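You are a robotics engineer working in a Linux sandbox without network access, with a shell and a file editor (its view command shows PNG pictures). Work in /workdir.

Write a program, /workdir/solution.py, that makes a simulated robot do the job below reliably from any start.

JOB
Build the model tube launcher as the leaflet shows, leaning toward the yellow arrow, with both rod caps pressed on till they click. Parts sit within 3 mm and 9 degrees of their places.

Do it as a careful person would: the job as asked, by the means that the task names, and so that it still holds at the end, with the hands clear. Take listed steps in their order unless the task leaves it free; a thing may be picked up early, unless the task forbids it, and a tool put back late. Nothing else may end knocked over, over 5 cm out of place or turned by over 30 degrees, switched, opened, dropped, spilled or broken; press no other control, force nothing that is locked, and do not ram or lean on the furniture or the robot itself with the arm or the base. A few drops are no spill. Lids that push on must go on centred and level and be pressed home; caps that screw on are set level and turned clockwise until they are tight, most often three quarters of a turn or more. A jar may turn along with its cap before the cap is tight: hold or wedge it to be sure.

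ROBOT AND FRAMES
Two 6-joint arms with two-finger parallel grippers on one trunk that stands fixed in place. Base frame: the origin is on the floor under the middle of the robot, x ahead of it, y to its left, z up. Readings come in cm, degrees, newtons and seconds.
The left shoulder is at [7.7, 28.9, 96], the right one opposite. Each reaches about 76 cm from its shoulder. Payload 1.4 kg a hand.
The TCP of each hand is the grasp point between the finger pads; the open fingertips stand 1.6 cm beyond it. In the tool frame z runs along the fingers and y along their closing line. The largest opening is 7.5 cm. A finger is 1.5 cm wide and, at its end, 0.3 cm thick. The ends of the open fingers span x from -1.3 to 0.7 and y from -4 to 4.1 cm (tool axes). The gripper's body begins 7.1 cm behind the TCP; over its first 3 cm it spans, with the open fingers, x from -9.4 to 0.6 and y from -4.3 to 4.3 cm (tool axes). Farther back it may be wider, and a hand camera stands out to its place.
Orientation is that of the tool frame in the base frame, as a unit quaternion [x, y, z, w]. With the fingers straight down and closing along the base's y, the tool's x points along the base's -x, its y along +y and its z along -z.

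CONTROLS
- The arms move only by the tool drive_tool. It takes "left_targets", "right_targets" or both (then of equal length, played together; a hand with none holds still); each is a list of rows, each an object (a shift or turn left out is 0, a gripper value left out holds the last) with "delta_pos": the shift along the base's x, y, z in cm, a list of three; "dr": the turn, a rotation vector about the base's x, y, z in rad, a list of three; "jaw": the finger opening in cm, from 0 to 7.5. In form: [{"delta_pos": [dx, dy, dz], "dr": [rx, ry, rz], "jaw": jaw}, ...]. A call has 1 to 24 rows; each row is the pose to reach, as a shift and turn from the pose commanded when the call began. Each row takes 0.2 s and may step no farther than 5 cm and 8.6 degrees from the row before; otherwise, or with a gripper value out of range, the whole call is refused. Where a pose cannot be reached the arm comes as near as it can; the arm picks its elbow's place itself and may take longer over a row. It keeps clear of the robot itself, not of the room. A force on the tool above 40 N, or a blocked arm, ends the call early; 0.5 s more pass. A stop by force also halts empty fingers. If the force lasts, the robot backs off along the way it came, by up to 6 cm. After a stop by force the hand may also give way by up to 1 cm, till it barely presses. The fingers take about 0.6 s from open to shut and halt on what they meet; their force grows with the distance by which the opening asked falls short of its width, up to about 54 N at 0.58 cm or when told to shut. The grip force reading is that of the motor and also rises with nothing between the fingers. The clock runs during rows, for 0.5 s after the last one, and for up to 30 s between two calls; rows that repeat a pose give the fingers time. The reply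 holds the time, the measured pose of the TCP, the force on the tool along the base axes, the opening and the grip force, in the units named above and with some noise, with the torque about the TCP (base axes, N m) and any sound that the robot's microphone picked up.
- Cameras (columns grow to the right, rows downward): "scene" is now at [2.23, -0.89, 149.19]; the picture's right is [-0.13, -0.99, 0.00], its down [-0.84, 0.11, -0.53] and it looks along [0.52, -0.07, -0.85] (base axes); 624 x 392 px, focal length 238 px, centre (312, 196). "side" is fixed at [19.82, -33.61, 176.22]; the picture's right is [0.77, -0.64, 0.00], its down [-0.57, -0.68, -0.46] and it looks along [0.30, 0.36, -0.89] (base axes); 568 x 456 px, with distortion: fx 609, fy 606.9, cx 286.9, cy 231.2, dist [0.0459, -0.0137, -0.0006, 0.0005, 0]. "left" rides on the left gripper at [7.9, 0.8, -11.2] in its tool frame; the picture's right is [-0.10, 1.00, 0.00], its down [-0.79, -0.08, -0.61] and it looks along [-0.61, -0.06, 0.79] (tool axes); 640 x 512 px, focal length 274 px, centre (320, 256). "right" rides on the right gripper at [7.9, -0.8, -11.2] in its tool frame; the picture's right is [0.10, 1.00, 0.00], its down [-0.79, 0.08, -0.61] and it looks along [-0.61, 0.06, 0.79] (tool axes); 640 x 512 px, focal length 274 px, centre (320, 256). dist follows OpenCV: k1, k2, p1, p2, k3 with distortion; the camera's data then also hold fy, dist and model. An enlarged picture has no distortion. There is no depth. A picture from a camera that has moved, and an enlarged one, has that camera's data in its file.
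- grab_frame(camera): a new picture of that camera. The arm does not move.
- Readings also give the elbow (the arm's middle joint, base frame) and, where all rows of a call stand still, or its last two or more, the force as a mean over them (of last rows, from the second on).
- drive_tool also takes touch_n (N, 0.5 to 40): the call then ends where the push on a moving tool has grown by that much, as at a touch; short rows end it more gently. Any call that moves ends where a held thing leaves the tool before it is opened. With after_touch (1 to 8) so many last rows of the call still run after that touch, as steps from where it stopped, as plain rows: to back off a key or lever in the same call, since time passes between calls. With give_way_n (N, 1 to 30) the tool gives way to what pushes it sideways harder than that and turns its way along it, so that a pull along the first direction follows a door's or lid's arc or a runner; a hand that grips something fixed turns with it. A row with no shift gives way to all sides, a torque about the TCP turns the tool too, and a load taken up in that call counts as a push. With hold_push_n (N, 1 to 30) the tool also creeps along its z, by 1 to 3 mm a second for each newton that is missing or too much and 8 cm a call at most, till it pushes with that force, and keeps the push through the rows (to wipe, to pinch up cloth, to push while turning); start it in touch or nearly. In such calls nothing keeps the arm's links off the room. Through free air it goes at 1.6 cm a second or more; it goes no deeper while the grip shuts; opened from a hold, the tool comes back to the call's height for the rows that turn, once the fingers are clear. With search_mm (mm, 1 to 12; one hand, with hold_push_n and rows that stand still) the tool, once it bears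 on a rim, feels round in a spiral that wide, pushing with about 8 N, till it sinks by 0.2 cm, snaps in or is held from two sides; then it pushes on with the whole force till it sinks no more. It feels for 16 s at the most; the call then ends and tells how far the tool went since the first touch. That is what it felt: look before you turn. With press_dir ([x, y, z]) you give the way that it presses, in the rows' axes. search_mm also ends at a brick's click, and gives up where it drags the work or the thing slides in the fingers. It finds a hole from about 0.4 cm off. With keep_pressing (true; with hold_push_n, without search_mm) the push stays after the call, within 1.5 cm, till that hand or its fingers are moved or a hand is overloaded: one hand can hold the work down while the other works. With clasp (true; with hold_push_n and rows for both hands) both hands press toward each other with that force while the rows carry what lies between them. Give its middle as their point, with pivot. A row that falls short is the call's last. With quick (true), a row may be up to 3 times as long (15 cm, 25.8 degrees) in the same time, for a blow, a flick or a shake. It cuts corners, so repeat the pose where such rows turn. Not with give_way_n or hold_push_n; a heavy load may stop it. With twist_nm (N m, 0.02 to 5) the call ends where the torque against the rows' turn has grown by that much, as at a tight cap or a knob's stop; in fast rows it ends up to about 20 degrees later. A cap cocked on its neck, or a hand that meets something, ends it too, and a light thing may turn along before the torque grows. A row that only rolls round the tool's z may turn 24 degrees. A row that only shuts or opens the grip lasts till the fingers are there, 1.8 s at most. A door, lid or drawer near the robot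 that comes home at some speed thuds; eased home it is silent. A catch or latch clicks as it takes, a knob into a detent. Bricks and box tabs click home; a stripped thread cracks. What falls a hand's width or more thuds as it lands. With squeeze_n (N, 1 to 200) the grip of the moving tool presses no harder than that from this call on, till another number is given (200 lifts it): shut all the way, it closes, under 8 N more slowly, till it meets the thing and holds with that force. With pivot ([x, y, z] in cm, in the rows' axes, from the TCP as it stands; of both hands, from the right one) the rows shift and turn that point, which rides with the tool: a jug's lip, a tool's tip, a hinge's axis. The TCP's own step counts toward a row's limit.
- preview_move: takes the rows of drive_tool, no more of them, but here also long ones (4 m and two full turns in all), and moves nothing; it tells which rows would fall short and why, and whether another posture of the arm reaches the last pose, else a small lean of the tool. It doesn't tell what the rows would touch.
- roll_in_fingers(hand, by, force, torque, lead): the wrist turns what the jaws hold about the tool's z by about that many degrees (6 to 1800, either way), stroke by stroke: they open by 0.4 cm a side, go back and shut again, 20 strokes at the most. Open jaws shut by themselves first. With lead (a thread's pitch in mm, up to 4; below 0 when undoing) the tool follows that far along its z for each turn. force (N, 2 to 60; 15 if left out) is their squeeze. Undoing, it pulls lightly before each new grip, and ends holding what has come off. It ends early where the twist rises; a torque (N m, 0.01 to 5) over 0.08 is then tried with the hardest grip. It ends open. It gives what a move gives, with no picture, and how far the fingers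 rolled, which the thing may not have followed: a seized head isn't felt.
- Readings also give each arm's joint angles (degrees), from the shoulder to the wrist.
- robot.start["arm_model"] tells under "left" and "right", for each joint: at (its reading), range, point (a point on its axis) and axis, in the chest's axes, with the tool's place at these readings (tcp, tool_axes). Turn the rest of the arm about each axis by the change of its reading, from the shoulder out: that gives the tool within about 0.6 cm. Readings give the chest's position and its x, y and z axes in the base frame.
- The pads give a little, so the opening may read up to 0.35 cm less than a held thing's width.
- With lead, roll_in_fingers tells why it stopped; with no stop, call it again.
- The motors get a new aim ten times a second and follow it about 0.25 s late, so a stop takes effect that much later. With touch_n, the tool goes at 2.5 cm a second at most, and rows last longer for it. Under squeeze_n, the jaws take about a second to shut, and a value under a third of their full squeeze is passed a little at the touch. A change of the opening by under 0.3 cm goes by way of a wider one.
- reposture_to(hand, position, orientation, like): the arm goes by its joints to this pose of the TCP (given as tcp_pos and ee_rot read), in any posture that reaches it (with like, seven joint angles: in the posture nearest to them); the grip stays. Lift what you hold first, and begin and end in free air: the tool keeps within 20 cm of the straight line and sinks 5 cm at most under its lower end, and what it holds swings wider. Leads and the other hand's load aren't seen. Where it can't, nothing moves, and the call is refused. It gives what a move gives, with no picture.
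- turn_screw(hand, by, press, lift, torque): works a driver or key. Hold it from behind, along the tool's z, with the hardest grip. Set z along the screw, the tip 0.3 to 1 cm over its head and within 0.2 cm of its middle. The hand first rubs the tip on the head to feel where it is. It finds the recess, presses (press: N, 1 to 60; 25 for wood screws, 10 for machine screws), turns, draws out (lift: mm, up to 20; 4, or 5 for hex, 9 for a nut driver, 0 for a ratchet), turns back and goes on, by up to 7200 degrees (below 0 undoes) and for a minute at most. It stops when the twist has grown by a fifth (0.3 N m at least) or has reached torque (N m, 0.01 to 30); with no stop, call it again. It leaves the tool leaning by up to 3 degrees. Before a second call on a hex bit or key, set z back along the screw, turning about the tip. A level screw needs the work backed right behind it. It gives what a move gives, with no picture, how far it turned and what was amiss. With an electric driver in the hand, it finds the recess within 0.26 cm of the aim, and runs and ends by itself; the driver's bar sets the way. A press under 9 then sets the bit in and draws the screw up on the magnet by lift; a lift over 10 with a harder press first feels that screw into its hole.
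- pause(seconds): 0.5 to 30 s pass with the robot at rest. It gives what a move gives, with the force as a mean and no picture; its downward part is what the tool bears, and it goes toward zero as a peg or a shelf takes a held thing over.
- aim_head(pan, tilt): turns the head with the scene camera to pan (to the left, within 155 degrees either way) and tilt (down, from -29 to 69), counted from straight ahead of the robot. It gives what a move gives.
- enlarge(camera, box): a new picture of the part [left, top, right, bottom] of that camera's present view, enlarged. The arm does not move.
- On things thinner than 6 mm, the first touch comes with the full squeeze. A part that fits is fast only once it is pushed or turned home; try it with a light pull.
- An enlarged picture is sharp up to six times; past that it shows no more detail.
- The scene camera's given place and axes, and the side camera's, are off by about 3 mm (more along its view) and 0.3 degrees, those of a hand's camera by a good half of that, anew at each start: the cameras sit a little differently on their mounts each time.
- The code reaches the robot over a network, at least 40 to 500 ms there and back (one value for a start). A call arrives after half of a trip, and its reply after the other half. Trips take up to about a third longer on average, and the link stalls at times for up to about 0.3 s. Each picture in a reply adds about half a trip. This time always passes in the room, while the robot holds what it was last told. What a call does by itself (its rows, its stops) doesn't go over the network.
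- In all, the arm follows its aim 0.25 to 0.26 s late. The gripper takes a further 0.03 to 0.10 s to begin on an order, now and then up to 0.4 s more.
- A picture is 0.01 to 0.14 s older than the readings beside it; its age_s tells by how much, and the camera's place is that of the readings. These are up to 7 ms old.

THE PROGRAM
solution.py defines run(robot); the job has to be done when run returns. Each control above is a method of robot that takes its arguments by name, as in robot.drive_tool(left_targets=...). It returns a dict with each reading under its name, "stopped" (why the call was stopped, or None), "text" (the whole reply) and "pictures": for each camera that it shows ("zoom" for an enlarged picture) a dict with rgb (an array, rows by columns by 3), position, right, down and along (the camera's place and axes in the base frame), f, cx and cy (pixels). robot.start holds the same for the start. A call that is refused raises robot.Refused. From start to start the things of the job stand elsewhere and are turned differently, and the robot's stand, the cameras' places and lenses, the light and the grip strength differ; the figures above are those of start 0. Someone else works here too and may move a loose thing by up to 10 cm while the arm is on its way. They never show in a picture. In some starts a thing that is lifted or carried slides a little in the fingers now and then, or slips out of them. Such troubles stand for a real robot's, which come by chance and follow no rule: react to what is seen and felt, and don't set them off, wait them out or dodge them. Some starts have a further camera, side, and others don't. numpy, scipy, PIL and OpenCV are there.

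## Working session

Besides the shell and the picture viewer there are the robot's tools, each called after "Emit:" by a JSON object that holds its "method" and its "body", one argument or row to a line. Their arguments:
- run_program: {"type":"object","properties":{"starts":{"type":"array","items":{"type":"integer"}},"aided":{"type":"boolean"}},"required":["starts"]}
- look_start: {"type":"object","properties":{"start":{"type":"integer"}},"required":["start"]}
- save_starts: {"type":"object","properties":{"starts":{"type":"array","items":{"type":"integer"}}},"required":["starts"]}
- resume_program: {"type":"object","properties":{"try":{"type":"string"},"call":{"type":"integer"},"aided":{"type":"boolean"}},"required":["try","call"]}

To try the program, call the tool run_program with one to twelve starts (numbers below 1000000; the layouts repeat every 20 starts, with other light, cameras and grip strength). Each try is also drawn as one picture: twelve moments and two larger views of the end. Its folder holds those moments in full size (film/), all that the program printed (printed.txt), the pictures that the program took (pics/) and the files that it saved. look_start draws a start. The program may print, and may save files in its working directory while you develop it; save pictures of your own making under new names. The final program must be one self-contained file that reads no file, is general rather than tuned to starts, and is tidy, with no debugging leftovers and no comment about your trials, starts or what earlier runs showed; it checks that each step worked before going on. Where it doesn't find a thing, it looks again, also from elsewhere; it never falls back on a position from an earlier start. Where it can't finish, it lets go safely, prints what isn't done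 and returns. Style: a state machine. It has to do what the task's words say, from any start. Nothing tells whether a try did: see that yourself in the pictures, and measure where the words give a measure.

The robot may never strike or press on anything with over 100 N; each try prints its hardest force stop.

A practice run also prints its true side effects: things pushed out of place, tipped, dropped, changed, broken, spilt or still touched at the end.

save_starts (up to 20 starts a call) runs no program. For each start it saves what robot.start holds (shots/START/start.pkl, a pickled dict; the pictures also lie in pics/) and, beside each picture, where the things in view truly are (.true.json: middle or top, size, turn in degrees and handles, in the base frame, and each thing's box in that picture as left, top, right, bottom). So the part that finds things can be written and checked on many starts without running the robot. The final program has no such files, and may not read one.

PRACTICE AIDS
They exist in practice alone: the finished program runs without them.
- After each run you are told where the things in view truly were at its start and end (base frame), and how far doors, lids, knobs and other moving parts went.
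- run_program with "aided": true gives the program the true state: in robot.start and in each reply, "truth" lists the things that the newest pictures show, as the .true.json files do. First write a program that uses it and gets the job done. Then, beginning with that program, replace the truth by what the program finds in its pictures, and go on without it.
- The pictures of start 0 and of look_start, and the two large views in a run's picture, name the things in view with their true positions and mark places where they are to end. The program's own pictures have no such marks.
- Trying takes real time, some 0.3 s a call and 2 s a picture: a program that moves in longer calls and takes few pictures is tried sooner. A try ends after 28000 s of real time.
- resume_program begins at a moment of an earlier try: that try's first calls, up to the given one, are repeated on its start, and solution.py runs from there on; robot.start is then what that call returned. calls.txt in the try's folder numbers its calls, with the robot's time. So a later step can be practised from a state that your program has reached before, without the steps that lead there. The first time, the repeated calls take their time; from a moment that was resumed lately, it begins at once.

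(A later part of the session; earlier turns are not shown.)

```bash
cd /workdir; ls; ls dev; wc -l dev/p*.py dev/dbg.py; cat dev/build.sh
```

```text
dev
pics
runs
shots
solution.py
start0
summ.py
summ.txt
ana1.py
ana2.py
ana2b.py
ana3.py
ana3b.py
ana5.py
ana6.py
ana7.py
base.py
bias.py
build.sh
dbg.py
exp1.py
exp2.py
exp3.py
exp4.py
exp5.py
exp6.py
fake.py
fr.py
fr2.py
fr3.py
gam.py
gam2.py
gam3.py
geo0.py
geo1.py
geo2.py
geo3.py
geo4.py
jl.py
kin2.py
kin_test.py
lib.py
mock.py
models_par.py
mont.py
old
ov.py
p1_geom.py
p2_models.py
p3_fit.py
p4_arm.py
p5_find.py
p6_job.py
photo1.py
play.py
play2.py
plot.py
pr.py
raw.py
rec.py
sl.py
t_check.py
t_find.py
tail.py
tail2.py
tail3.py
tb.py
x1.py
  198 dev/p1_geom.py
   78 dev/p2_models.py
  185 dev/p3_fit.py
  220 dev/p4_arm.py
  118 dev/p5_find.py
  502 dev/p6_job.py
   35 dev/photo1.py
   25 dev/play.py
   28 dev/play2.py
   11 dev/plot.py
    9 dev/pr.py
  113 dev/dbg.py
 1522 total
#!/bin/bash
# build.sh [stop_after] [resume state]   |  build.sh final
cd /workdir/dev
cat p1_geom.py p2_models.py p3_fit.py p4_arm.py p5_find.py p6_job.py > ../solution.py
if [ "$1" != final ]; then cat dbg.py >> ../solution.py; echo "STOP_AFTER = ${1:-99}; RESUME = '$2'" >> ../solution.py; fi
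cd ..; python3 -c "import solution"
```

```bash
cd /workdir; cat dev/p1_geom.py dev/p2_models.py
```

```text
"""Builds the model tube launcher with two arms, guided by the head and hand cameras.

Every part has a small solid model whose edges are fitted to the pictures. The arms'
own readings are only good to some millimetres and degrees, so each grasp and each
fit is aimed by where the hand's camera sees the part and its place.
Lengths are in cm, angles in degrees unless a rotation vector is meant.
"""
import cv2
import numpy as np
from scipy.spatial import ConvexHull
from scipy.spatial.transform import Rotation

inv = np.linalg.inv
norm = np.linalg.norm
X, Y, Z = np.eye(3)


# ---------------------------------------------------------------- poses

def turn(vector):
    """Rotation matrix of a rotation vector (rad)."""
    return cv2.Rodrigues(np.asarray(vector, float))[0]


def turn_vector(matrix):
    return Rotation.from_matrix(matrix[:3, :3]).as_rotvec()


def pose(rotation=np.eye(3), position=(0, 0, 0)):
    out = np.eye(4)
    out[:3, :3] = rotation
    out[:3, 3] = position
    return out


def shift(x=0.0, y=0.0, z=0.0):
    return pose(position=(x, y, z))


def spin(axis, degrees):
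    return pose(turn(np.radians(degrees) * np.asarray(axis)))


def apply(transform, points):
    return np.asarray(points, float) @ transform[:3, :3].T + transform[:3, 3]


def unit(vector):
    vector = np.asarray(vector, float)
    return vector / np.maximum(norm(vector, axis=-1, keepdims=True), 1e-12)


def angle(a, b):
    return np.degrees(np.arccos(np.clip(unit(a) @ unit(b), -1, 1)))


def swing(a, b):
    """The least rotation that takes direction a to direction b."""
    return turn(unit(np.cross(a, b)) * np.radians(angle(a, b)))


def difference(goal, start):
    """The shift and the rotation vector, in the outer frame, that lead from start to goal."""
    return np.r_[goal[:3, 3] - start[:3, 3], turn_vector(goal[:3, :3] @ start[:3, :3].T)]


def heading(transform):
    return np.degrees(np.arctan2(transform[1, 0], transform[0, 0]))


# ---------------------------------------------------------------- solid models

class Shape:
    """Points along a thing's edges, and the convex solids that it is made of."""

    def __init__(self):
        self.point = np.zeros((0, 3))
        self.tangent = np.zeros((0, 3))
        self.faces = np.zeros((0, 2, 3))
        self.cones = []
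        self.solids = []

    def _edge(self, point, tangent, first, second):
        point, tangent, first, second = np.broadcast_arrays(point, tangent, first, second)
        self.point = np.vstack([self.point, point])
        self.tangent = np.vstack([self.tangent, unit(tangent)])
        self.faces = np.vstack([self.faces, np.stack([first, second], 1)])

    def line(self, a, b, first, second, pitch=0.25):
        a, b = np.asarray(a, float), np.asarray(b, float)
        count = max(2, int(round(norm(b - a) / pitch)))
        along = (np.arange(count)[:, None] + 0.75) / (count + 0.5)
        self._edge(a + along * (b - a), b - a, first, second)
        return self

    def solid(self, corners):
        corners = np.asarray(corners, float)
        planes = np.unique(ConvexHull(corners).equations.round(5), axis=0)
        middle = corners.mean(0)
        self.solids.append((planes, middle, norm(corners - middle, axis=1).max()))
        return self

    def block(self, lower, upper, pitch=0.25):
        """A convex block between two outlines of equally many corners."""
        lower, upper = np.asarray(lower, float), np.asarray(upper, float)
        middle = (lower.mean(0) + upper.mean(0)) / 2

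        def outward(a, b, c):
            normal = unit(np.cross(b - a, c - a))
            return normal * np.sign(normal @ (a - middle))

        count = len(lower)
        sides = [outward(lower[i], lower[(i + 1) % count], upper[i]) for i in range(count)]
        for i, side in enumerate(sides):
            j = (i + 1) % count
            self.line(lower[i], lower[j], side, outward(*lower[:3]), pitch)
            self.line(upper[i], upper[j], side, outward(*upper[:3]), pitch)
            self.line(lower[i], upper[i], side, sides[i - 1], pitch)
        return self.solid(np.vstack([lower, upper]))

    def circle(self, x, y, z, radius, first=(0, 1), second=(0, 1), count=24):
        """A rim about z; the normals of the faces that meet in it are (radial, axial)."""
        radial = ring(1.0, 0.0, count)
        self._edge(radial * radius + (x, y, z), np.cross(Z, radial),
                   first[0] * radial + first[1] * Z, second[0] * radial + second[1] * Z)
        return self

    def lathe(self, profile, rims, y=0.0, count=24):
        """A convex round body from (radius, z) pairs; rims lists those that show as edges."""
        steps = np.diff(np.asarray(profile, float), axis=0)
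        normals = [(0, -1)] + [unit((dz, -dr)) for dr, dz in steps] + [(0, 1)]
        for i in rims:
            self.circle(0, y, profile[i][1], profile[i][0], normals[i], normals[i + 1], count)
        for (r0, z0), (r1, z1) in zip(profile, profile[1:]):
            self.cones.append((np.array([0, y, z0]), np.array([0, y, z1]), r0, r1))
        return self.solid(np.vstack([ring(r, z, 12) + y * Y for r, z in profile]))

    def add(self, other, place=np.eye(4)):
        rotation = place[:3, :3]
        self._edge(apply(place, other.point), other.tangent @ rotation.T,
                   other.faces[:, 0] @ rotation.T, other.faces[:, 1] @ rotation.T)
        self.cones += [(apply(place, a), apply(place, b), r0, r1) for a, b, r0, r1 in other.cones]
        self.solids += [(planes @ inv(place), apply(place, middle), radius)
                        for planes, middle, radius in other.solids]
        return self

    def outline(self, eye):
        """Points and tangents of the edges and outlines that show from eye."""
        sight = unit(eye - self.point)
        facing = np.einsum('nkc,nc->nk', self.faces, sight)
        sliver = (facing.min(1) > 0) & (facing.min(1) < 0.06)
        shown = (facing.max(1) > 0.06) & ~sliver
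        points, tangents = [self.point[shown]], [self.tangent[shown]]
        for a, b, r0, r1 in self.cones:
            length = norm(b - a)
            axis = (b - a) / length
            height = (eye - a) @ axis
            across = eye - a - height * axis
            cosine = (r0 + (r1 - r0) * height / length) / max(norm(across), 1e-6)
            if abs(cosine) >= 0.98:
                continue
            count = max(2, int(round(length / 0.18)))
            along = (np.arange(count)[:, None] + 0.5) / count
            for side in (-1, 1):
                radial = cosine * unit(across) + side * np.sqrt(1 - cosine ** 2) * np.cross(axis, unit(across))
                start, end = a + r0 * radial, b + r1 * radial
                points.append(start + along * (end - start))
                tangents.append(np.tile(unit(end - start), (count, 1)))
        points, tangents = np.vstack(points), np.vstack(tangents)
        free = ~self.hides(points, eye, -0.03)
        return points[free], tangents[free]

    def hides(self, points, eye, margin):
        """Which points lie behind (or in) this thing, grown by margin, as seen from eye."""
        hidden = np.zeros(len(points), bool)
        rays = eye - points
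        sight = unit(rays)
        for planes, middle, radius in self.solids:
            near = np.flatnonzero(norm(np.cross(middle - points, sight), axis=1) < radius + abs(margin))
            depth = points[near] @ planes[:, :3].T + planes[:, 3] - margin
            rate = rays[near] @ planes[:, :3].T
            rate[np.abs(rate) < 1e-9] = 1e-9
            reach = -depth / rate
            enter = np.where(rate < 0, reach, 0).max(1, initial=0)
            leave = np.where(rate > 0, reach, 1).min(1, initial=1)
            hidden[near[enter < leave]] = True
        return hidden


def ring(radius, z, count):
    angles = (np.arange(count) + 0.5) * 2 * np.pi / count
    return np.column_stack([radius * np.cos(angles), radius * np.sin(angles), np.full(count, z)])


def square(half_x, half_y, z):
    return [(-half_x, -half_y, z), (half_x, -half_y, z), (half_x, half_y, z), (-half_x, half_y, z)]


# ---------------------------------------------------------------- the kit and the hand

DOWN = pose(np.diag([-1.0, 1.0, -1.0]))
SLOPE = shift(z=2.366) @ spin(Y, -25)
PINCH = shift(-0.25, 0, 1.0)
PEG_FOOT, PEG_TOP = 4.5, 5.9
ROD_Y, ROD_LENGTH = 5.6, 6.2
BREECH, SPACER, GUIDE, CAP, TUBE = 1.4, 2.6, 1.0, 1.7, 10.4
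STACK = BREECH + SPACER + GUIDE
TUBE_FOOT = 0.3
RACK_HOLES = [(x, y) for x in (-3, 3) for y in (-4.8, 0, 4.8)]
ARROW = [(-6.3, 0, 1.22), (-4.9, -1.2, 1.22), (-4.9, 1.2, 1.22)]


def mount_shape():
    shape = Shape().block(square(6.5, 7.5, 0), square(6.5, 7.5, 1.2), 0.4)
    shape.lathe([(4.39, 1.2), (4.39, 1.8)], [0, 1], count=56)
    shape.block(ring(3.4, 1.8, 8), ring(2.8, PEG_FOOT, 8))
    shape.block(square(0.5, 0.5, PEG_FOOT), square(0.5, 0.5, 5.6), 0.15)
    shape.block(square(0.5, 0.5, 5.6), square(0.35, 0.35, PEG_TOP), 0.15)
    for i in range(3):
        shape.line(ARROW[i - 1], ARROW[i], Z, Z, 0.2)
    return shape


def cradle_shape():
    foot = square(2.5, 6.5, 0)
    top = [(x, y, SLOPE[2, 3] + x * SLOPE[2, 0] / SLOPE[0, 0]) for x, y, _ in foot]
    rods = Shape()
    for y in (-ROD_Y, ROD_Y):
        rods.lathe([(0.3, 0), (0.3, ROD_LENGTH - 0.3), (0.135, ROD_LENGTH)], [0, 1, 2], y, 12)
    return Shape().block(foot, top).add(rods, SLOPE)


def plate_shape(height):
    shape = Shape().block(square(2.8, 6.5, 0), square(2.8, 6.5, height))
    for y in (-3, 0, 3):
        shape.circle(-1.5, y, height, 0.75, count=20).circle(1.5, y, height, 0.75, count=20)
    return shape.circle(0, -ROD_Y, height, 0.35, count=12).circle(0, ROD_Y, height, 0.35, count=12)


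def spacer_shape():
    return Shape().lathe([(0.75, 0), (0.75, SPACER)], [0, 1], count=36).circle(0, 0, SPACER, 0.35)


def cap_shape():
    return Shape().lathe([(0.8, 0), (0.8, 1.5), (0.6, CAP)], [0, 1, 2], count=36)


def tube_shape(width=1.4):
    profile = [(0.46, 0), (width / 2, 0.3), (width / 2, 9.2), (0.385 * width, 9.9), (0.155, TUBE)]
    return Shape().lathe(profile, [0, 4], count=36).circle(0, 0, 9.18, 0.7, (1, 0), (1, 0), 36)


def rack_shape():
    shape = Shape().block(square(4.7, 6.5, 0), square(4.7, 6.5, 2.2), 0.4)
    for x, y in RACK_HOLES:
        shape.circle(x, y, 2.2, 0.78)
    return shape


def hand_shape(opening):
    """The fingers and the gripper's body in the tool's frame."""
    shape = Shape().solid(np.array(square(5, 5.5, -6.3) + square(5, 5.5, -10)) - 4.4 * X)
    for side in (-1, 1):
        inner = side * (opening / 2 + 0.1)
        cuts = [np.array([(back, inner, z), (front, inner, z), (front, inner + side * thick, z),
                          (back, inner + side * thick, z)])
                for z, back, front, thick in ((1.6, -1.09, 0.55, 0.2), (-1.16, -2.99, 0.6, 0.65),
                                              (-4.5, -5.15, 0.64, 2.0), (-6.5, -6.45, 0.66, 2.4))]
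        for a, b in zip(cuts, cuts[1:]):
            shape.solid(np.vstack([a, b]))
        for a, b in zip(cuts[:2], cuts[1:3]):
            shape.line(a[0], b[0], -X, -side * Y, 0.15).line(a[2], b[2], X, X, 0.15)
        shape.line(cuts[0][1], cuts[0][2], X, X, 0.05)
    return shape
```

```bash
cd /workdir; cat dev/p3_fit.py
```

```text
# ---------------------------------------------------------------- fitting models to pictures

GLARE = 0.55  # px by which a blurred edge seems to lie toward its dark side


class Picture:
    """A picture with its camera. Poses called 'seen' are in this camera's frame."""

    def __init__(self, data):
        self.rgb = np.asarray(data['rgb'], np.float32)
        self.f = float(data['f'])
        self.centre = np.array([data['cx'], data['cy']], float) - 0.5
        axes = np.column_stack([data['right'], data['down'], data['along']])
        self.camera = pose(Rotation.from_matrix(axes).as_matrix(), data['position'])
        self.size = np.array(self.rgb.shape[1::-1])
        self.smooth = cv2.GaussianBlur(self.rgb, (0, 0), 0.8)
        self.blockers, self.maps = [], {}

    def pixels(self, points):
        points = np.asarray(points, float)
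        return points[..., :2] / np.maximum(points[..., 2:], 0.5) * self.f + self.centre

    def rays(self, pixels):
        flat = (np.asarray(pixels, float) - self.centre) / self.f
        return np.concatenate([flat, np.ones_like(flat[..., :1])], -1)

    def inside(self, pixels, border=3):
        return np.all((pixels >= border) & (pixels < self.size - border), -1)

    def box(self, points, margin):
        """The part of this picture to enlarge so that these points show with margin cm round them."""
        pixels = self.pixels(points)
        border = margin * self.f / max(np.median(points[:, 2]), 5)
        low, high = np.maximum(pixels.min(0) - border, 0), np.minimum(pixels.max(0) + border, self.size)
        size = self.size * np.clip(((high - low) / self.size).max(), 1 / 6, 1)
        corner = np.clip((low + high - size) / 2, 0, self.size - size)
        return np.r_[corner, corner + size].tolist()

    def colours(self, pixels):
        pixels = np.asarray(pixels, np.float32)
        grid = pixels.reshape(len(pixels), -1, 2)
        out = cv2.remap(self.smooth, grid, None, cv2.INTER_LINEAR, borderMode=cv2.BORDER_REPLICATE)
        return out.reshape(pixels.shape[:-1] + (3,))

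    def edges(self, shape, seen, blockers=()):
        """The model's edge points that show: in the camera's frame, in pixels, and their normals."""
        points, tangents = shape.outline(inv(seen)[:3, 3])
        points, tangents = apply(seen, points), tangents @ seen[:3, :3].T
        pixels = self.pixels(points)
        along = self.pixels(points + 0.01 * tangents) - pixels
        keep = self.inside(pixels) & (points[:, 2] > 2) & (norm(along, axis=1) * points[:, 2] > 0.002 * self.f)
        for other, place, margin in blockers:
            back = inv(place)
            keep[keep] = ~other.hides(apply(back, points[keep]), back[:3, 3], margin)
        along = unit(along[keep])
        return points[keep], pixels[keep], np.column_stack([along[:, 1], -along[:, 0]])

    def edge_offsets(self, pixels, normals, reach):
        """How far along its normal each point is from the likeliest edge, and that edge's contrast."""
        steps = np.arange(-int(reach) - 3, int(reach) + 4)
        along = normals[:, ::-1] * (-1, 1)
        line = pixels[:, None] + steps[:, None] * normals[:, None]
        profile = sum(self.colours(line + k * along[:, None]) for k in (-1.5, 0, 1.5)) / 3
        level = norm(profile, axis=2)
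        slope = norm(profile[:, 2:] - profile[:, :-2], axis=2)
        contrast = slope / (level[:, 1:-1] + 60)
        left, middle, right = slope[:, :-2], slope[:, 1:-1], slope[:, 2:]
        peak = (middle > left) & (middle >= right) & (contrast[:, 1:-1] > 0.02)
        place = steps[2:-2] + 0.5 * (left - right) / np.minimum(left - 2 * middle + right, -1e-6)
        place += GLARE * (level[:, 4:] - level[:, :-4]) / (level[:, 4:] + level[:, :-4] + 10)
        merit = peak * np.sqrt(np.minimum(contrast[:, 1:-1], 0.25)) * np.exp(-(steps[2:-2] / (reach + 0.5)) ** 2)
        rows, best = np.arange(len(pixels)), merit.argmax(1)
        found = merit[rows, best] > 0
        return np.where(found, place[rows, best], 99.0), found * contrast[rows, best + 1]

    def edge_maps(self, scale):
        """For eight directions, how much a shrunken picture shows an edge across that direction."""
        if scale not in self.maps:
            small = cv2.resize(self.smooth, None, fx=1 / scale, fy=1 / scale, interpolation=cv2.INTER_AREA)
            level = norm(small, axis=2) + 60
            gx, gy = (cv2.Sobel(small, cv2.CV_32F, *d) / 4 for d in ((1, 0), (0, 1)))
            whole = np.sqrt((gx ** 2 + gy ** 2).sum(2)) + 1e-3
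            strength = np.clip((whole / level - 0.02) / 0.08, 0, 1)
            layers = []
            for a in np.arange(8) * np.pi / 8:
                share = norm(gx * float(np.cos(a)) + gy * float(np.sin(a)), axis=2) / whole
                layer = cv2.dilate(strength * share ** 10, np.ones((2, 2)))
                layer = cv2.GaussianBlur(layer, (0, 0), 0.9)
                layers.append(layer - 0.7 * cv2.blur(layer, (15, 15)))
            self.maps[scale] = layers
        return self.maps[scale]


class Fit:
    """A fitted pose: share of the model's edge points that lie on edges, and how many those are."""

    def __init__(self, picture, seen, share=0.0, count=0):
        self.seen, self.place, self.share, self.count = seen, picture.camera @ seen, share, count

    @property
    def merit(self):
        return self.share * self.count


def refine(picture, shape, seen, blockers=(), expected=None, pivot=(0, 0, 0),
           sigma=(4, 4, 4, 1, 1, 1), reaches=(8, 6, 4, 3, 2, 2)):
    """Moves a model onto the edges near it.

    It is drawn toward the expected pose; sigma tells how far that may be off, in degrees about
    and cm along the model's axes through pivot.
    """
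    expected = seen if expected is None else expected
    frame = expected @ shift(*pivot)
    back = inv(frame)
    stiffness = np.diag(1 / np.r_[np.radians(sigma[:3]), sigma[3:]] ** 2)
    for reach in reaches:
        points, pixels, normals = picture.edges(shape, seen, blockers)
        if len(points) < 8:
            return Fit(picture, seen)
        offsets, contrast = picture.edge_offsets(pixels, normals, reach)
        pull = np.column_stack([normals, -(normals * points[:, :2]).sum(1) / points[:, 2]])
        pull = (pull * picture.f / points[:, 2:]) @ frame[:3, :3]
        rates = np.hstack([np.cross(apply(back, points), pull), pull])
        off = back @ seen @ inv(expected) @ frame
        off = np.r_[turn_vector(off), off[:3, 3]]
        step = np.zeros(6)
        for width in np.array([1.0, 0.6, 0.4, 0.3]) * reach:
            weight = 0.5 * np.minimum(contrast / 0.08, 1) / (1 + ((offsets - rates @ step) / width) ** 2) ** 2
            normal = rates.T @ (rates * weight[:, None]) + stiffness
            step = np.linalg.solve(normal, rates.T @ (weight * offsets) - stiffness @ off)
        seen = frame @ pose(turn(step[:3]), step[3:]) @ back @ seen
    on_edge = np.abs(offsets - rates @ step) < 0.9
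    return Fit(picture, seen, on_edge.mean(), int(on_edge.sum()))


def match(picture, shape, guesses, reach, blockers=(), keep=3):
    """Slides each guessed pose over the picture by up to reach cm; gives the best few poses."""
    found = []
    for seen in guesses:
        points, pixels, normals = picture.edges(shape, seen, blockers)
        if len(points) < 8:
            continue
        middle = points.mean(0)
        scale = int(np.clip(round(np.sqrt(pixels.var(0).sum()) / 35), 1, 4))
        layers = picture.edge_maps(scale)
        span = max(2, int(reach * picture.f / middle[2] / scale))
        height, width = layers[0].shape
        every = max(1, len(points) // 160)
        cells = ((pixels[::every] + 0.5) / scale).round().astype(int)
        ways = (np.arctan2(normals[::every, 1], normals[::every, 0]) * 8 / np.pi).round().astype(int) % 8
        score = np.zeros((2 * span + 1, 2 * span + 1), np.float32)
        for (u, v), way in zip(cells - span, ways):
            patch = layers[way][max(v, 0):min(v + 2 * span + 1, height), max(u, 0):min(u + 2 * span + 1, width)]
            top, left = max(-v, 0), max(-u, 0)
            score[top:top + patch.shape[0], left:left + patch.shape[1]] += patch
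        for _ in range(2):
            v, u = np.unravel_index(score.argmax(), score.shape)
            target = picture.rays(picture.pixels(middle) + scale * (np.array([u, v]) - span))
            found.append((score[v, u] / len(cells), pose(swing(middle, target)) @ seen))
            score[max(v - 4, 0):v + 5, max(u - 4, 0):u + 5] = -np.inf
    found.sort(key=lambda item: -item[0])
    return [seen for _, seen in found[:keep]]


def search(picture, shape, expected, reach, blockers=(), rolls=(-2.5, 0, 2.5), **prior):
    """Finds a model that may be up to reach cm to the side of where it is expected."""
    starts = [expected]
    points = picture.edges(shape, expected, blockers)[0]
    if reach and len(points) >= 8:
        middle = points.mean(0)
        guesses = [shift(*(middle * depth)) @ spin(unit(middle), roll) @ expected
                   for roll in rolls for depth in (-0.04, 0, 0.04)]
        starts += match(picture, shape, guesses, reach, blockers)
    return max((refine(picture, shape, seen, blockers, expected, **prior) for seen in starts),
               key=lambda fit: fit.merit)


def locate(picture, shape, places, reach=0.0, blockers=(), **options):
    """The best fit near any of these places. They and the blockers (shape, place, margin) are in the base frame."""
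    back = inv(picture.camera)
    blockers = picture.blockers + [(other, back @ place, margin) for other, place, margin in blockers]
    return max((search(picture, shape, back @ place, reach, blockers, **options) for place in places),
               key=lambda fit: fit.merit)
```

```bash
cd /workdir; cat dev/p4_arm.py
```

```text
# ---------------------------------------------------------------- arms

class Trouble(Exception):
    """A step did not go as it should."""


class Arm:
    """One arm, steered joint by joint so that the friction of each joint is allowed for.

    A motor comes to rest short of its order: by centre + band when it went up, by
    centre - band when it went down. The joint's angle q trails the motor's by the play
    of its gear. The robot does not tell its present order, so that is estimated too.
    """
    JOINTS = [0, 1, 3, 4, 5, 6]
    CENTRE = np.array([0, -0.35, -0.2, -0.2, 0, 0])
    BAND = np.array([0.36, 1.8, 1.0, 1.3, 1.0, 0.78])
    SCATTER = np.array([0.07, 0.17, 0.28, 0.3, 0.2, 0.17])
    PLAY = np.array([0.12, 0.08, 0.02, 0.02, 0.07, 0.05])
    STIFFNESS = np.array([80, 80, 80, 10, 10, 10])
    STRAIGHTEST_ELBOW = 35

    def __init__(self, robot, side):
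        self.robot, self.side = robot, side
        model = robot.start['arm_model'][side]
        chest = pose(np.transpose(robot.start['chest axes']), robot.start['chest position'])
        self.zero = np.array(model['at'])[self.JOINTS]
        self.low, self.high = (np.array(model['range'])[self.JOINTS] + (5, -5)).T
        self.low[2] = self.STRAIGHTEST_ELBOW
        self.pivots = apply(chest, np.array(model['point'])[self.JOINTS])
        self.axes = unit(np.array(model['axis'])[self.JOINTS] @ chest[:3, :3].T)
        self.home = chest @ pose(Rotation.from_matrix(np.transpose(model['tool_axes'])).as_matrix(), model['tcp'])
        self.offset, self.q, self.sounds = np.zeros(6), self.zero, ''
        self.read(robot.start)
        self.lens = Picture(robot.start['pictures'][side])
        self.eye = inv(self.tool) @ self.lens.camera
        self.centre, self.band = self.CENTRE, self.BAND
        self.doubt = np.diag(np.r_[0.15 * self.BAND, 0.12 * self.BAND, np.zeros(6)]) ** 2
        self.forget_order()

    # ---- kinematics

    def chain(self, q):
        """The tool's pose at these joint angles, and its shift and turn (rad) per degree of each."""
        frame, pivots, axes = np.eye(4), [], []
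        for pivot, axis, change in zip(self.pivots, self.axes, q - self.zero):
            pivots.append(apply(frame, pivot))
            axes.append(frame[:3, :3] @ axis)
            rotation = turn(axis * np.radians(change))
            frame = frame @ pose(rotation, pivot - rotation @ pivot)
        tool = frame @ self.home
        return tool, np.radians(np.vstack([np.cross(axes, tool[:3, 3] - pivots).T, np.transpose(axes)]))

    def solve(self, goal, q=None):
        """Joint angles for a pose of the tool; out of reach, its position counts for more than its turn."""
        q = self.q if q is None else q
        scale = np.array([1, 1, 1, 5, 5, 5])
        for _ in range(40):
            tool, rates = self.chain(q + self.offset)
            error, rates = difference(goal, tool) * scale, rates * scale[:, None]
            for _ in range(2):
                step = np.linalg.solve(rates.T @ rates + 2e-5 * np.eye(6), rates.T @ error)
                rates[:, ((q <= self.low) & (step < 0)) | ((q >= self.high) & (step > 0))] = 0
            q = np.clip(q + step * min(1, 15 / np.abs(step).max(initial=1)), self.low, self.high)
            if np.abs(step).max() < 0.003:
                break
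        return q

    def reaches(self, goal, margin=5):
        """Whether the arm gets there with no joint near its limit."""
        q = self.solve(goal, np.array([0, 35, 80, 45, 90, 0.0]))
        return np.all((q > self.low + margin) & (q < self.high - margin))

    @property
    def tool(self):
        return self.chain(self.q + self.offset)[0]

    @property
    def camera(self):
        return self.tool @ self.eye

    def line(self, goal, q, pace):
        """Joint angles from q along the straight way to goal, at about pace cm a row, easing to a stop."""
        tool = self.chain(q + self.offset)[0]
        gap = difference(goal, tool)
        length = max(norm(gap[:3]), np.degrees(norm(gap[3:])) / 2, np.abs(self.solve(goal, q) - q).max() / 1.6)
        count = int(1.5 * length / pace) + 2
        path = []
        for share in np.sin(np.arange(1, count + 1) / count * np.pi / 2):
            q = self.solve(pose(turn(share * gap[3:]) @ tool[:3, :3], tool[:3, 3] + share * gap[:3]), q)
            path.append(q)
        return path

    # ---- readings and friction

    def read(self, reply):
        q = np.array(reply[self.side + '_joint angles'])[self.JOINTS]
        told = pose(Rotation.from_quat(reply[self.side + '_ee_rot']).as_matrix(), reply[self.side + '_tcp_pos'])
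        tool, rates = self.chain(q)
        weight = np.array([4, 4, 4, 50, 50, 50])
        rates = rates * weight[:, None]
        self.motor = q + np.linalg.solve(rates.T @ rates + np.eye(6), rates.T @ (difference(told, tool) * weight))
        self.q = np.clip(self.q, self.motor - self.PLAY, self.motor + self.PLAY)
        self.sounds += str(reply.get('heard') or '')
        self.opening = reply[self.side + '_opening']

    def load(self, q):
        """By what factor each joint's friction has grown: the shoulder's grows with the arm's reach."""
        reach = norm((apply(self.chain(q)[0], (0, 0, -12)) - self.pivots[0])[:2])
        return np.array([1, 0.15 + 0.85 * reach / 42, 1, 1, 1, 1])

    def forget_order(self):
        """At the start and after a stop, the order is only known to lie near where the arm is."""
        rates = self.chain(self.motor)[1]
        self.order = self.motor + self.centre
        self.doubt[12:], self.doubt[:, 12:] = 0, 0
        self.doubt[12:, 12:] = rates * self.BAND ** 2 @ rates.T

    def learn(self, ways, roughness):
        """A Kalman step on the centres, the bands and the error of the order's pose."""
        back, leads = inv(self.chain(self.motor)[1]), ways * self.load(self.motor)
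        rows = np.hstack([np.eye(6), np.diag(leads), back])
        surprises = self.order - self.motor - self.centre - self.band * leads
        change = np.zeros(18)
        for j in np.flatnonzero(ways):
            spread = rows[j] @ self.doubt @ rows[j] + (roughness * self.SCATTER[j]) ** 2
            gain, most = self.doubt @ rows[j] / spread, 2 * np.sqrt(spread)
            change += gain * np.clip(surprises[j] - rows[j] @ change, -most, most)
            self.doubt -= np.outer(gain, rows[j] @ self.doubt)
        self.centre, self.band = self.centre + change[:6], self.band + change[6:12]
        self.order = self.order - back @ change[12:]
        self.doubt[:6, :6] += np.diag(0.05 * self.SCATTER) ** 2

    # ---- moving

    def drive(self, rows, order, **options):
        """Runs rows that end at this joint order."""
        reply = self.robot.drive_tool(**{self.side + '_targets': rows}, **options)
        self.read(reply)
        self.order = order
        reason = reply['stopped'] or next((name for name in reply if 'out of reach' in name), None)
        if reason:
            self.forget_order()
            raise Trouble(f'the {self.side} arm stopped: {reason}')

    def play(self, orders, jaw=None):
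        """Sends joint orders, one to a row; steps too long for a row are split."""
        steps, last = [], self.order
        for order in np.clip(orders, self.low - 4, self.high + 4):
            gap = difference(self.chain(order)[0], self.chain(last)[0])
            count = int(max(norm(gap[:3]) / 4.3, np.degrees(norm(gap[3:])) / 7.6)) + 1
            steps += list(np.linspace(last, order, count + 1)[1:])
            last = order
        for batch in np.array_split(steps, (len(steps) + 23) // 24):
            start = self.chain(self.order)[0]
            gaps = [difference(self.chain(order)[0], start) for order in batch]
            rows = [{'delta_pos': gap[:3].tolist(), 'dr': gap[3:].tolist()} for gap in gaps]
            if jaw is not None:
                rows[0]['jaw'] = float(jaw)
            self.drive(rows, batch[-1])

    def move(self, *goals, pace=3.0, free=True, jaw=None):
        """Goes straight from goal to goal, leading each joint by its friction and play."""
        orders, last, motor = [], self.q, self.motor
        for goal in goals:
            path = np.vstack([last, self.line(goal, last, pace)])
            moving = np.ptp(path, axis=0) > 0.07
            ways = np.sign(np.diff(path, axis=0)) * moving
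            ways = np.vstack([0.9 * ways[0], ways])
            motors = np.where(moving, path + self.PLAY * ways, motor)
            orders += list(motors + self.centre + self.band * ways * [self.load(q) for q in path])
            turning = np.select([ways[-1] > 0, ways[-1] < 0], [path.min(0), path.max(0)], last)
            last, motor = np.where(moving, path[-1], last), motors[-1]
        self.play(orders + orders[-1:], jaw)
        self.q = np.clip(turning, self.motor - self.PLAY, self.motor + self.PLAY)
        if free:
            steady = (np.abs(last - turning) > 0.25) & np.all(ways == ways[-1] * np.abs(ways), axis=0)
            self.learn(ways[-1] * steady, 1 if len(orders) < 12 else 2.5)

    def travel(self, height, goal, *further, **options):
        """Goes up to at least this height, across, down to goal, and on to the further poses."""
        top = max(height, goal[2, 3])
        up, over = shift(z=max(top - self.tool[2, 3], 0)) @ self.tool, shift(z=top - goal[2, 3]) @ goal
        goals, last = [], self.tool
        for place in (up, over, goal, *further):
            if norm(difference(place, last)) > 0.3 or place is goal and not goals:
                goals.append(place)
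                last = place
        self.move(*goals, pace=3.5, **options)

    def distance(self, goal):
        return norm(goal[:3, 3] - self.tool[:3, 3])

    def push(self, point, force):
        """Stays where it is and bears on what a point of the tool touches with this force (N)."""
        tool, rates = self.chain(self.q + self.offset)
        moves = rates[:3] + np.cross(rates[3:].T, tool[:3, :3] @ point).T
        torque = np.degrees(force @ moves) / 100
        bend = np.degrees(torque / self.STIFFNESS)
        order = self.motor + self.centre + bend + np.clip(bend, -self.band, self.band)
        self.play(list(np.linspace(self.order, order, 6)[1:]) + [order])

    def set_jaw(self, opening, squeeze=200):
        """Lets the joints go slack, then opens or shuts the fingers."""
        order = self.motor + self.centre
        if np.abs(order - self.order).max() > 4:
            self.play([order])
        gap = difference(self.chain(order)[0], self.chain(self.order)[0])
        row = {'delta_pos': gap[:3].tolist(), 'dr': gap[3:].tolist()}
        self.drive([row, {**row, 'jaw': float(opening)}, row], order, squeeze_n=squeeze)

    def look(self, points, margin=0.8):
        """A picture by the hand's camera, enlarged round these points."""
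        reply = self.robot.enlarge(camera=self.side, box=self.lens.box(apply(inv(self.camera), points), margin))
        self.sounds += str(reply.get('heard') or '')
        picture = Picture(reply['pictures']['zoom'])
        picture.camera = self.camera
        picture.blockers = [(hand_shape(self.opening), inv(self.eye), 0.12)]
        return picture
```

```bash
cd /workdir; cat dev/p5_find.py
```

```text
# ---------------------------------------------------------------- finding things on the table

class Kind:
    """A sort of part: its model, its colour and points that show it, and how it is gripped.

    Grips are poses of the tool in the part's frame; width is what the fingers then span.
    """

    def __init__(self, name, shape, colour, marks, grips=(), width=0.0, symmetry=360):
        self.name, self.shape, self.colour, self.marks = name, shape, colour, np.array(marks, float)
        self.grips, self.width, self.symmetry = grips, width, symmetry
        self.round = symmetry == 0
        self.size = np.ptp(shape.point[:, :2], axis=0).min()
        self.height = shape.point[:, 2].max()
        self.top = self.height if self.round else shape.point[np.abs(shape.point[:, 1]) < 3, 2].max()


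def grip(yaw, lean, height):
    """Fingers from above, leaning toward their camera, that pinch a part's axis at this height."""
    return shift(z=height) @ spin(Z, yaw) @ spin(Y, -lean) @ DOWN @ inv(PINCH)


def plate_kind(name, height, colour):
    marks = [(x, y, height) for x in (-2, 0, 2) for y in (-4.6, -1.5, 1.5, 4.6)]
    return Kind(name, plate_shape(height), colour, marks, [grip(yaw, 15, 0.95) for yaw in (-90, 90)], 5.6, 180)


def tube_kind(colour):
    return Kind(colour + ' tube', tube_shape(), colour, [(0, 0, z) for z in (6.5, 7.0, 7.5, 8.0)],
                [grip(0, 30, 8.0)], 1.4, 0)


MOUNT = Kind('mount', mount_shape(), 'green', ring(2.0, PEG_FOOT, 8))
RACK = Kind('rack', rack_shape(), 'wood', square(4.2, 2.4, 2.2), symmetry=180)
CRADLE = Kind('cradle', cradle_shape(), 'green', apply(SLOPE, square(1.8, 4, 0) + square(1, 2, 0)),
              [grip(yaw, 20, 1.0) for yaw in (-90, 90)], 5.0)
BREECH_PLATE = plate_kind('breech plate', BREECH, 'grey')
GUIDE_PLATE = plate_kind('guide plate', GUIDE, 'white')
SPACERS = Kind('spacer', spacer_shape(), 'yellow', [(0, 0, z) for z in (0.6, 0.9, 1.2)],
               [grip(0, 25, 1.7)], 1.5, 0)
CAPS = Kind('rod cap', cap_shape(), 'black', np.vstack([ring(0.4, 0.4, 4), ring(0.4, 1.4, 4)]),
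            [grip(0, 25, 1.15)], 1.6, 0)
TUBES = RED_TUBE, BLUE_TUBE = tube_kind('red'), tube_kind('blue')


def painted(picture, rgb, colour):
    """Which of these colours of the picture count as the named one."""
    r, g, b = np.moveaxis(rgb, -1, 0)
    level = (r + g + b) / np.percentile(picture.smooth[::8, ::8].sum(2), 65)
    neutral = (r < 1.35 * b) & (b < 1.45 * r)
    return {'green': (g > 1.6 * r + 5) & (g > b),
            'yellow': (b < 0.42 * g) & (g > 0.62 * r) & (level > 0.15),
            'red': r > 2.5 * g + 10,
            'blue': (b > 1.15 * r + 5) & (b > 0.95 * g),
            'wood': (r > 1.3 * b) & (r > g) & (g > 1.1 * b),
            'black': (level < 0.4) & (r < 1.8 * b + 10) & (g < 1.6 * r + 5),
            'white': neutral & (level > 0.92),
            'grey': neutral & (level > 0.35) & (level < 0.92)}[colour]


def shows(picture, points, colour):
    """The share of these points (camera's frame) that have the named colour."""
    pixels = picture.pixels(points)
    return (painted(picture, picture.colours(pixels), colour) & picture.inside(pixels)).mean()


def on_level(picture, pixel, level):
    """The point at this height that a pixel shows."""
    ray = picture.camera[:3, :3] @ picture.rays(pixel)
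    return picture.camera[:3, 3] + ray * (level - picture.camera[2, 3]) / min(ray[2], -0.05)


def likely_spots(picture, kind, level, count):
    """Points at this height where the picture has the kind's colour and many edges."""
    distance = norm(on_level(picture, picture.centre, level) - picture.camera[:3, 3])
    size = min(kind.size, 6) * picture.f / distance
    edges = np.max(picture.edge_maps(1), axis=0).clip(0)
    colour = painted(picture, picture.smooth, kind.colour).astype(np.float32)
    cue = cv2.GaussianBlur(colour, (0, 0), size / 3) ** 2 * cv2.GaussianBlur(edges, (0, 0), size / 2)
    for _ in range(count):
        v, u = np.unravel_index(cue.argmax(), cue.shape)
        if cue[v, u] < 0.003:
            return
        cv2.circle(cue, (int(u), int(v)), int(size) + 1, 0, -1)
        yield on_level(picture, (u, v), level)


def standing(picture, kind, level, level_doubt=0.15):
    """The places where the picture shows this kind of part standing at this height, best first."""
    back, middle = inv(picture.camera), kind.marks.mean(0)
    yaws = [0] if kind.round else np.arange(0, kind.symmetry, 10)
    found = []
    for spot in likely_spots(picture, kind, level + middle[2], 12):
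        guesses = [back @ shift(*spot) @ spin(Z, yaw) @ shift(*-middle) for yaw in yaws]
        for seen in match(picture, kind.shape, guesses, min(kind.size / 2, 3.5), keep=4):
            spot = on_level(picture, picture.pixels(apply(seen, middle)), level + middle[2])
            guess = back @ shift(*spot) @ spin(Z, heading(picture.camera @ seen)) @ shift(*-middle)
            fit = refine(picture, kind.shape, guess, sigma=(0.3, 0.3, 0.1 if kind.round else 10, 2, 2, level_doubt),
                         reaches=(5, 4, 3, 2, 2))
            whole = picture.inside(picture.pixels(apply(fit.seen, kind.shape.point))).mean() > 0.95
            if whole and fit.share > 0.65 and shows(picture, apply(fit.seen, kind.marks), kind.colour) > 0.6:
                found.append((fit.share, fit.place))
    return distinct(found, kind.size)


def distinct(found, distance):
    """Of (merit, place) pairs, the best at each spot, best first."""
    kept = []
    for merit, place in sorted(found, key=lambda item: -item[0]):
        if all(norm(place[:3, 3] - other[:3, 3]) > distance for _, other in kept):
            kept.append((merit, place))
    return kept


def upright(place):
    return shift(*place[:3, 3]) @ spin(Z, heading(place))
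```

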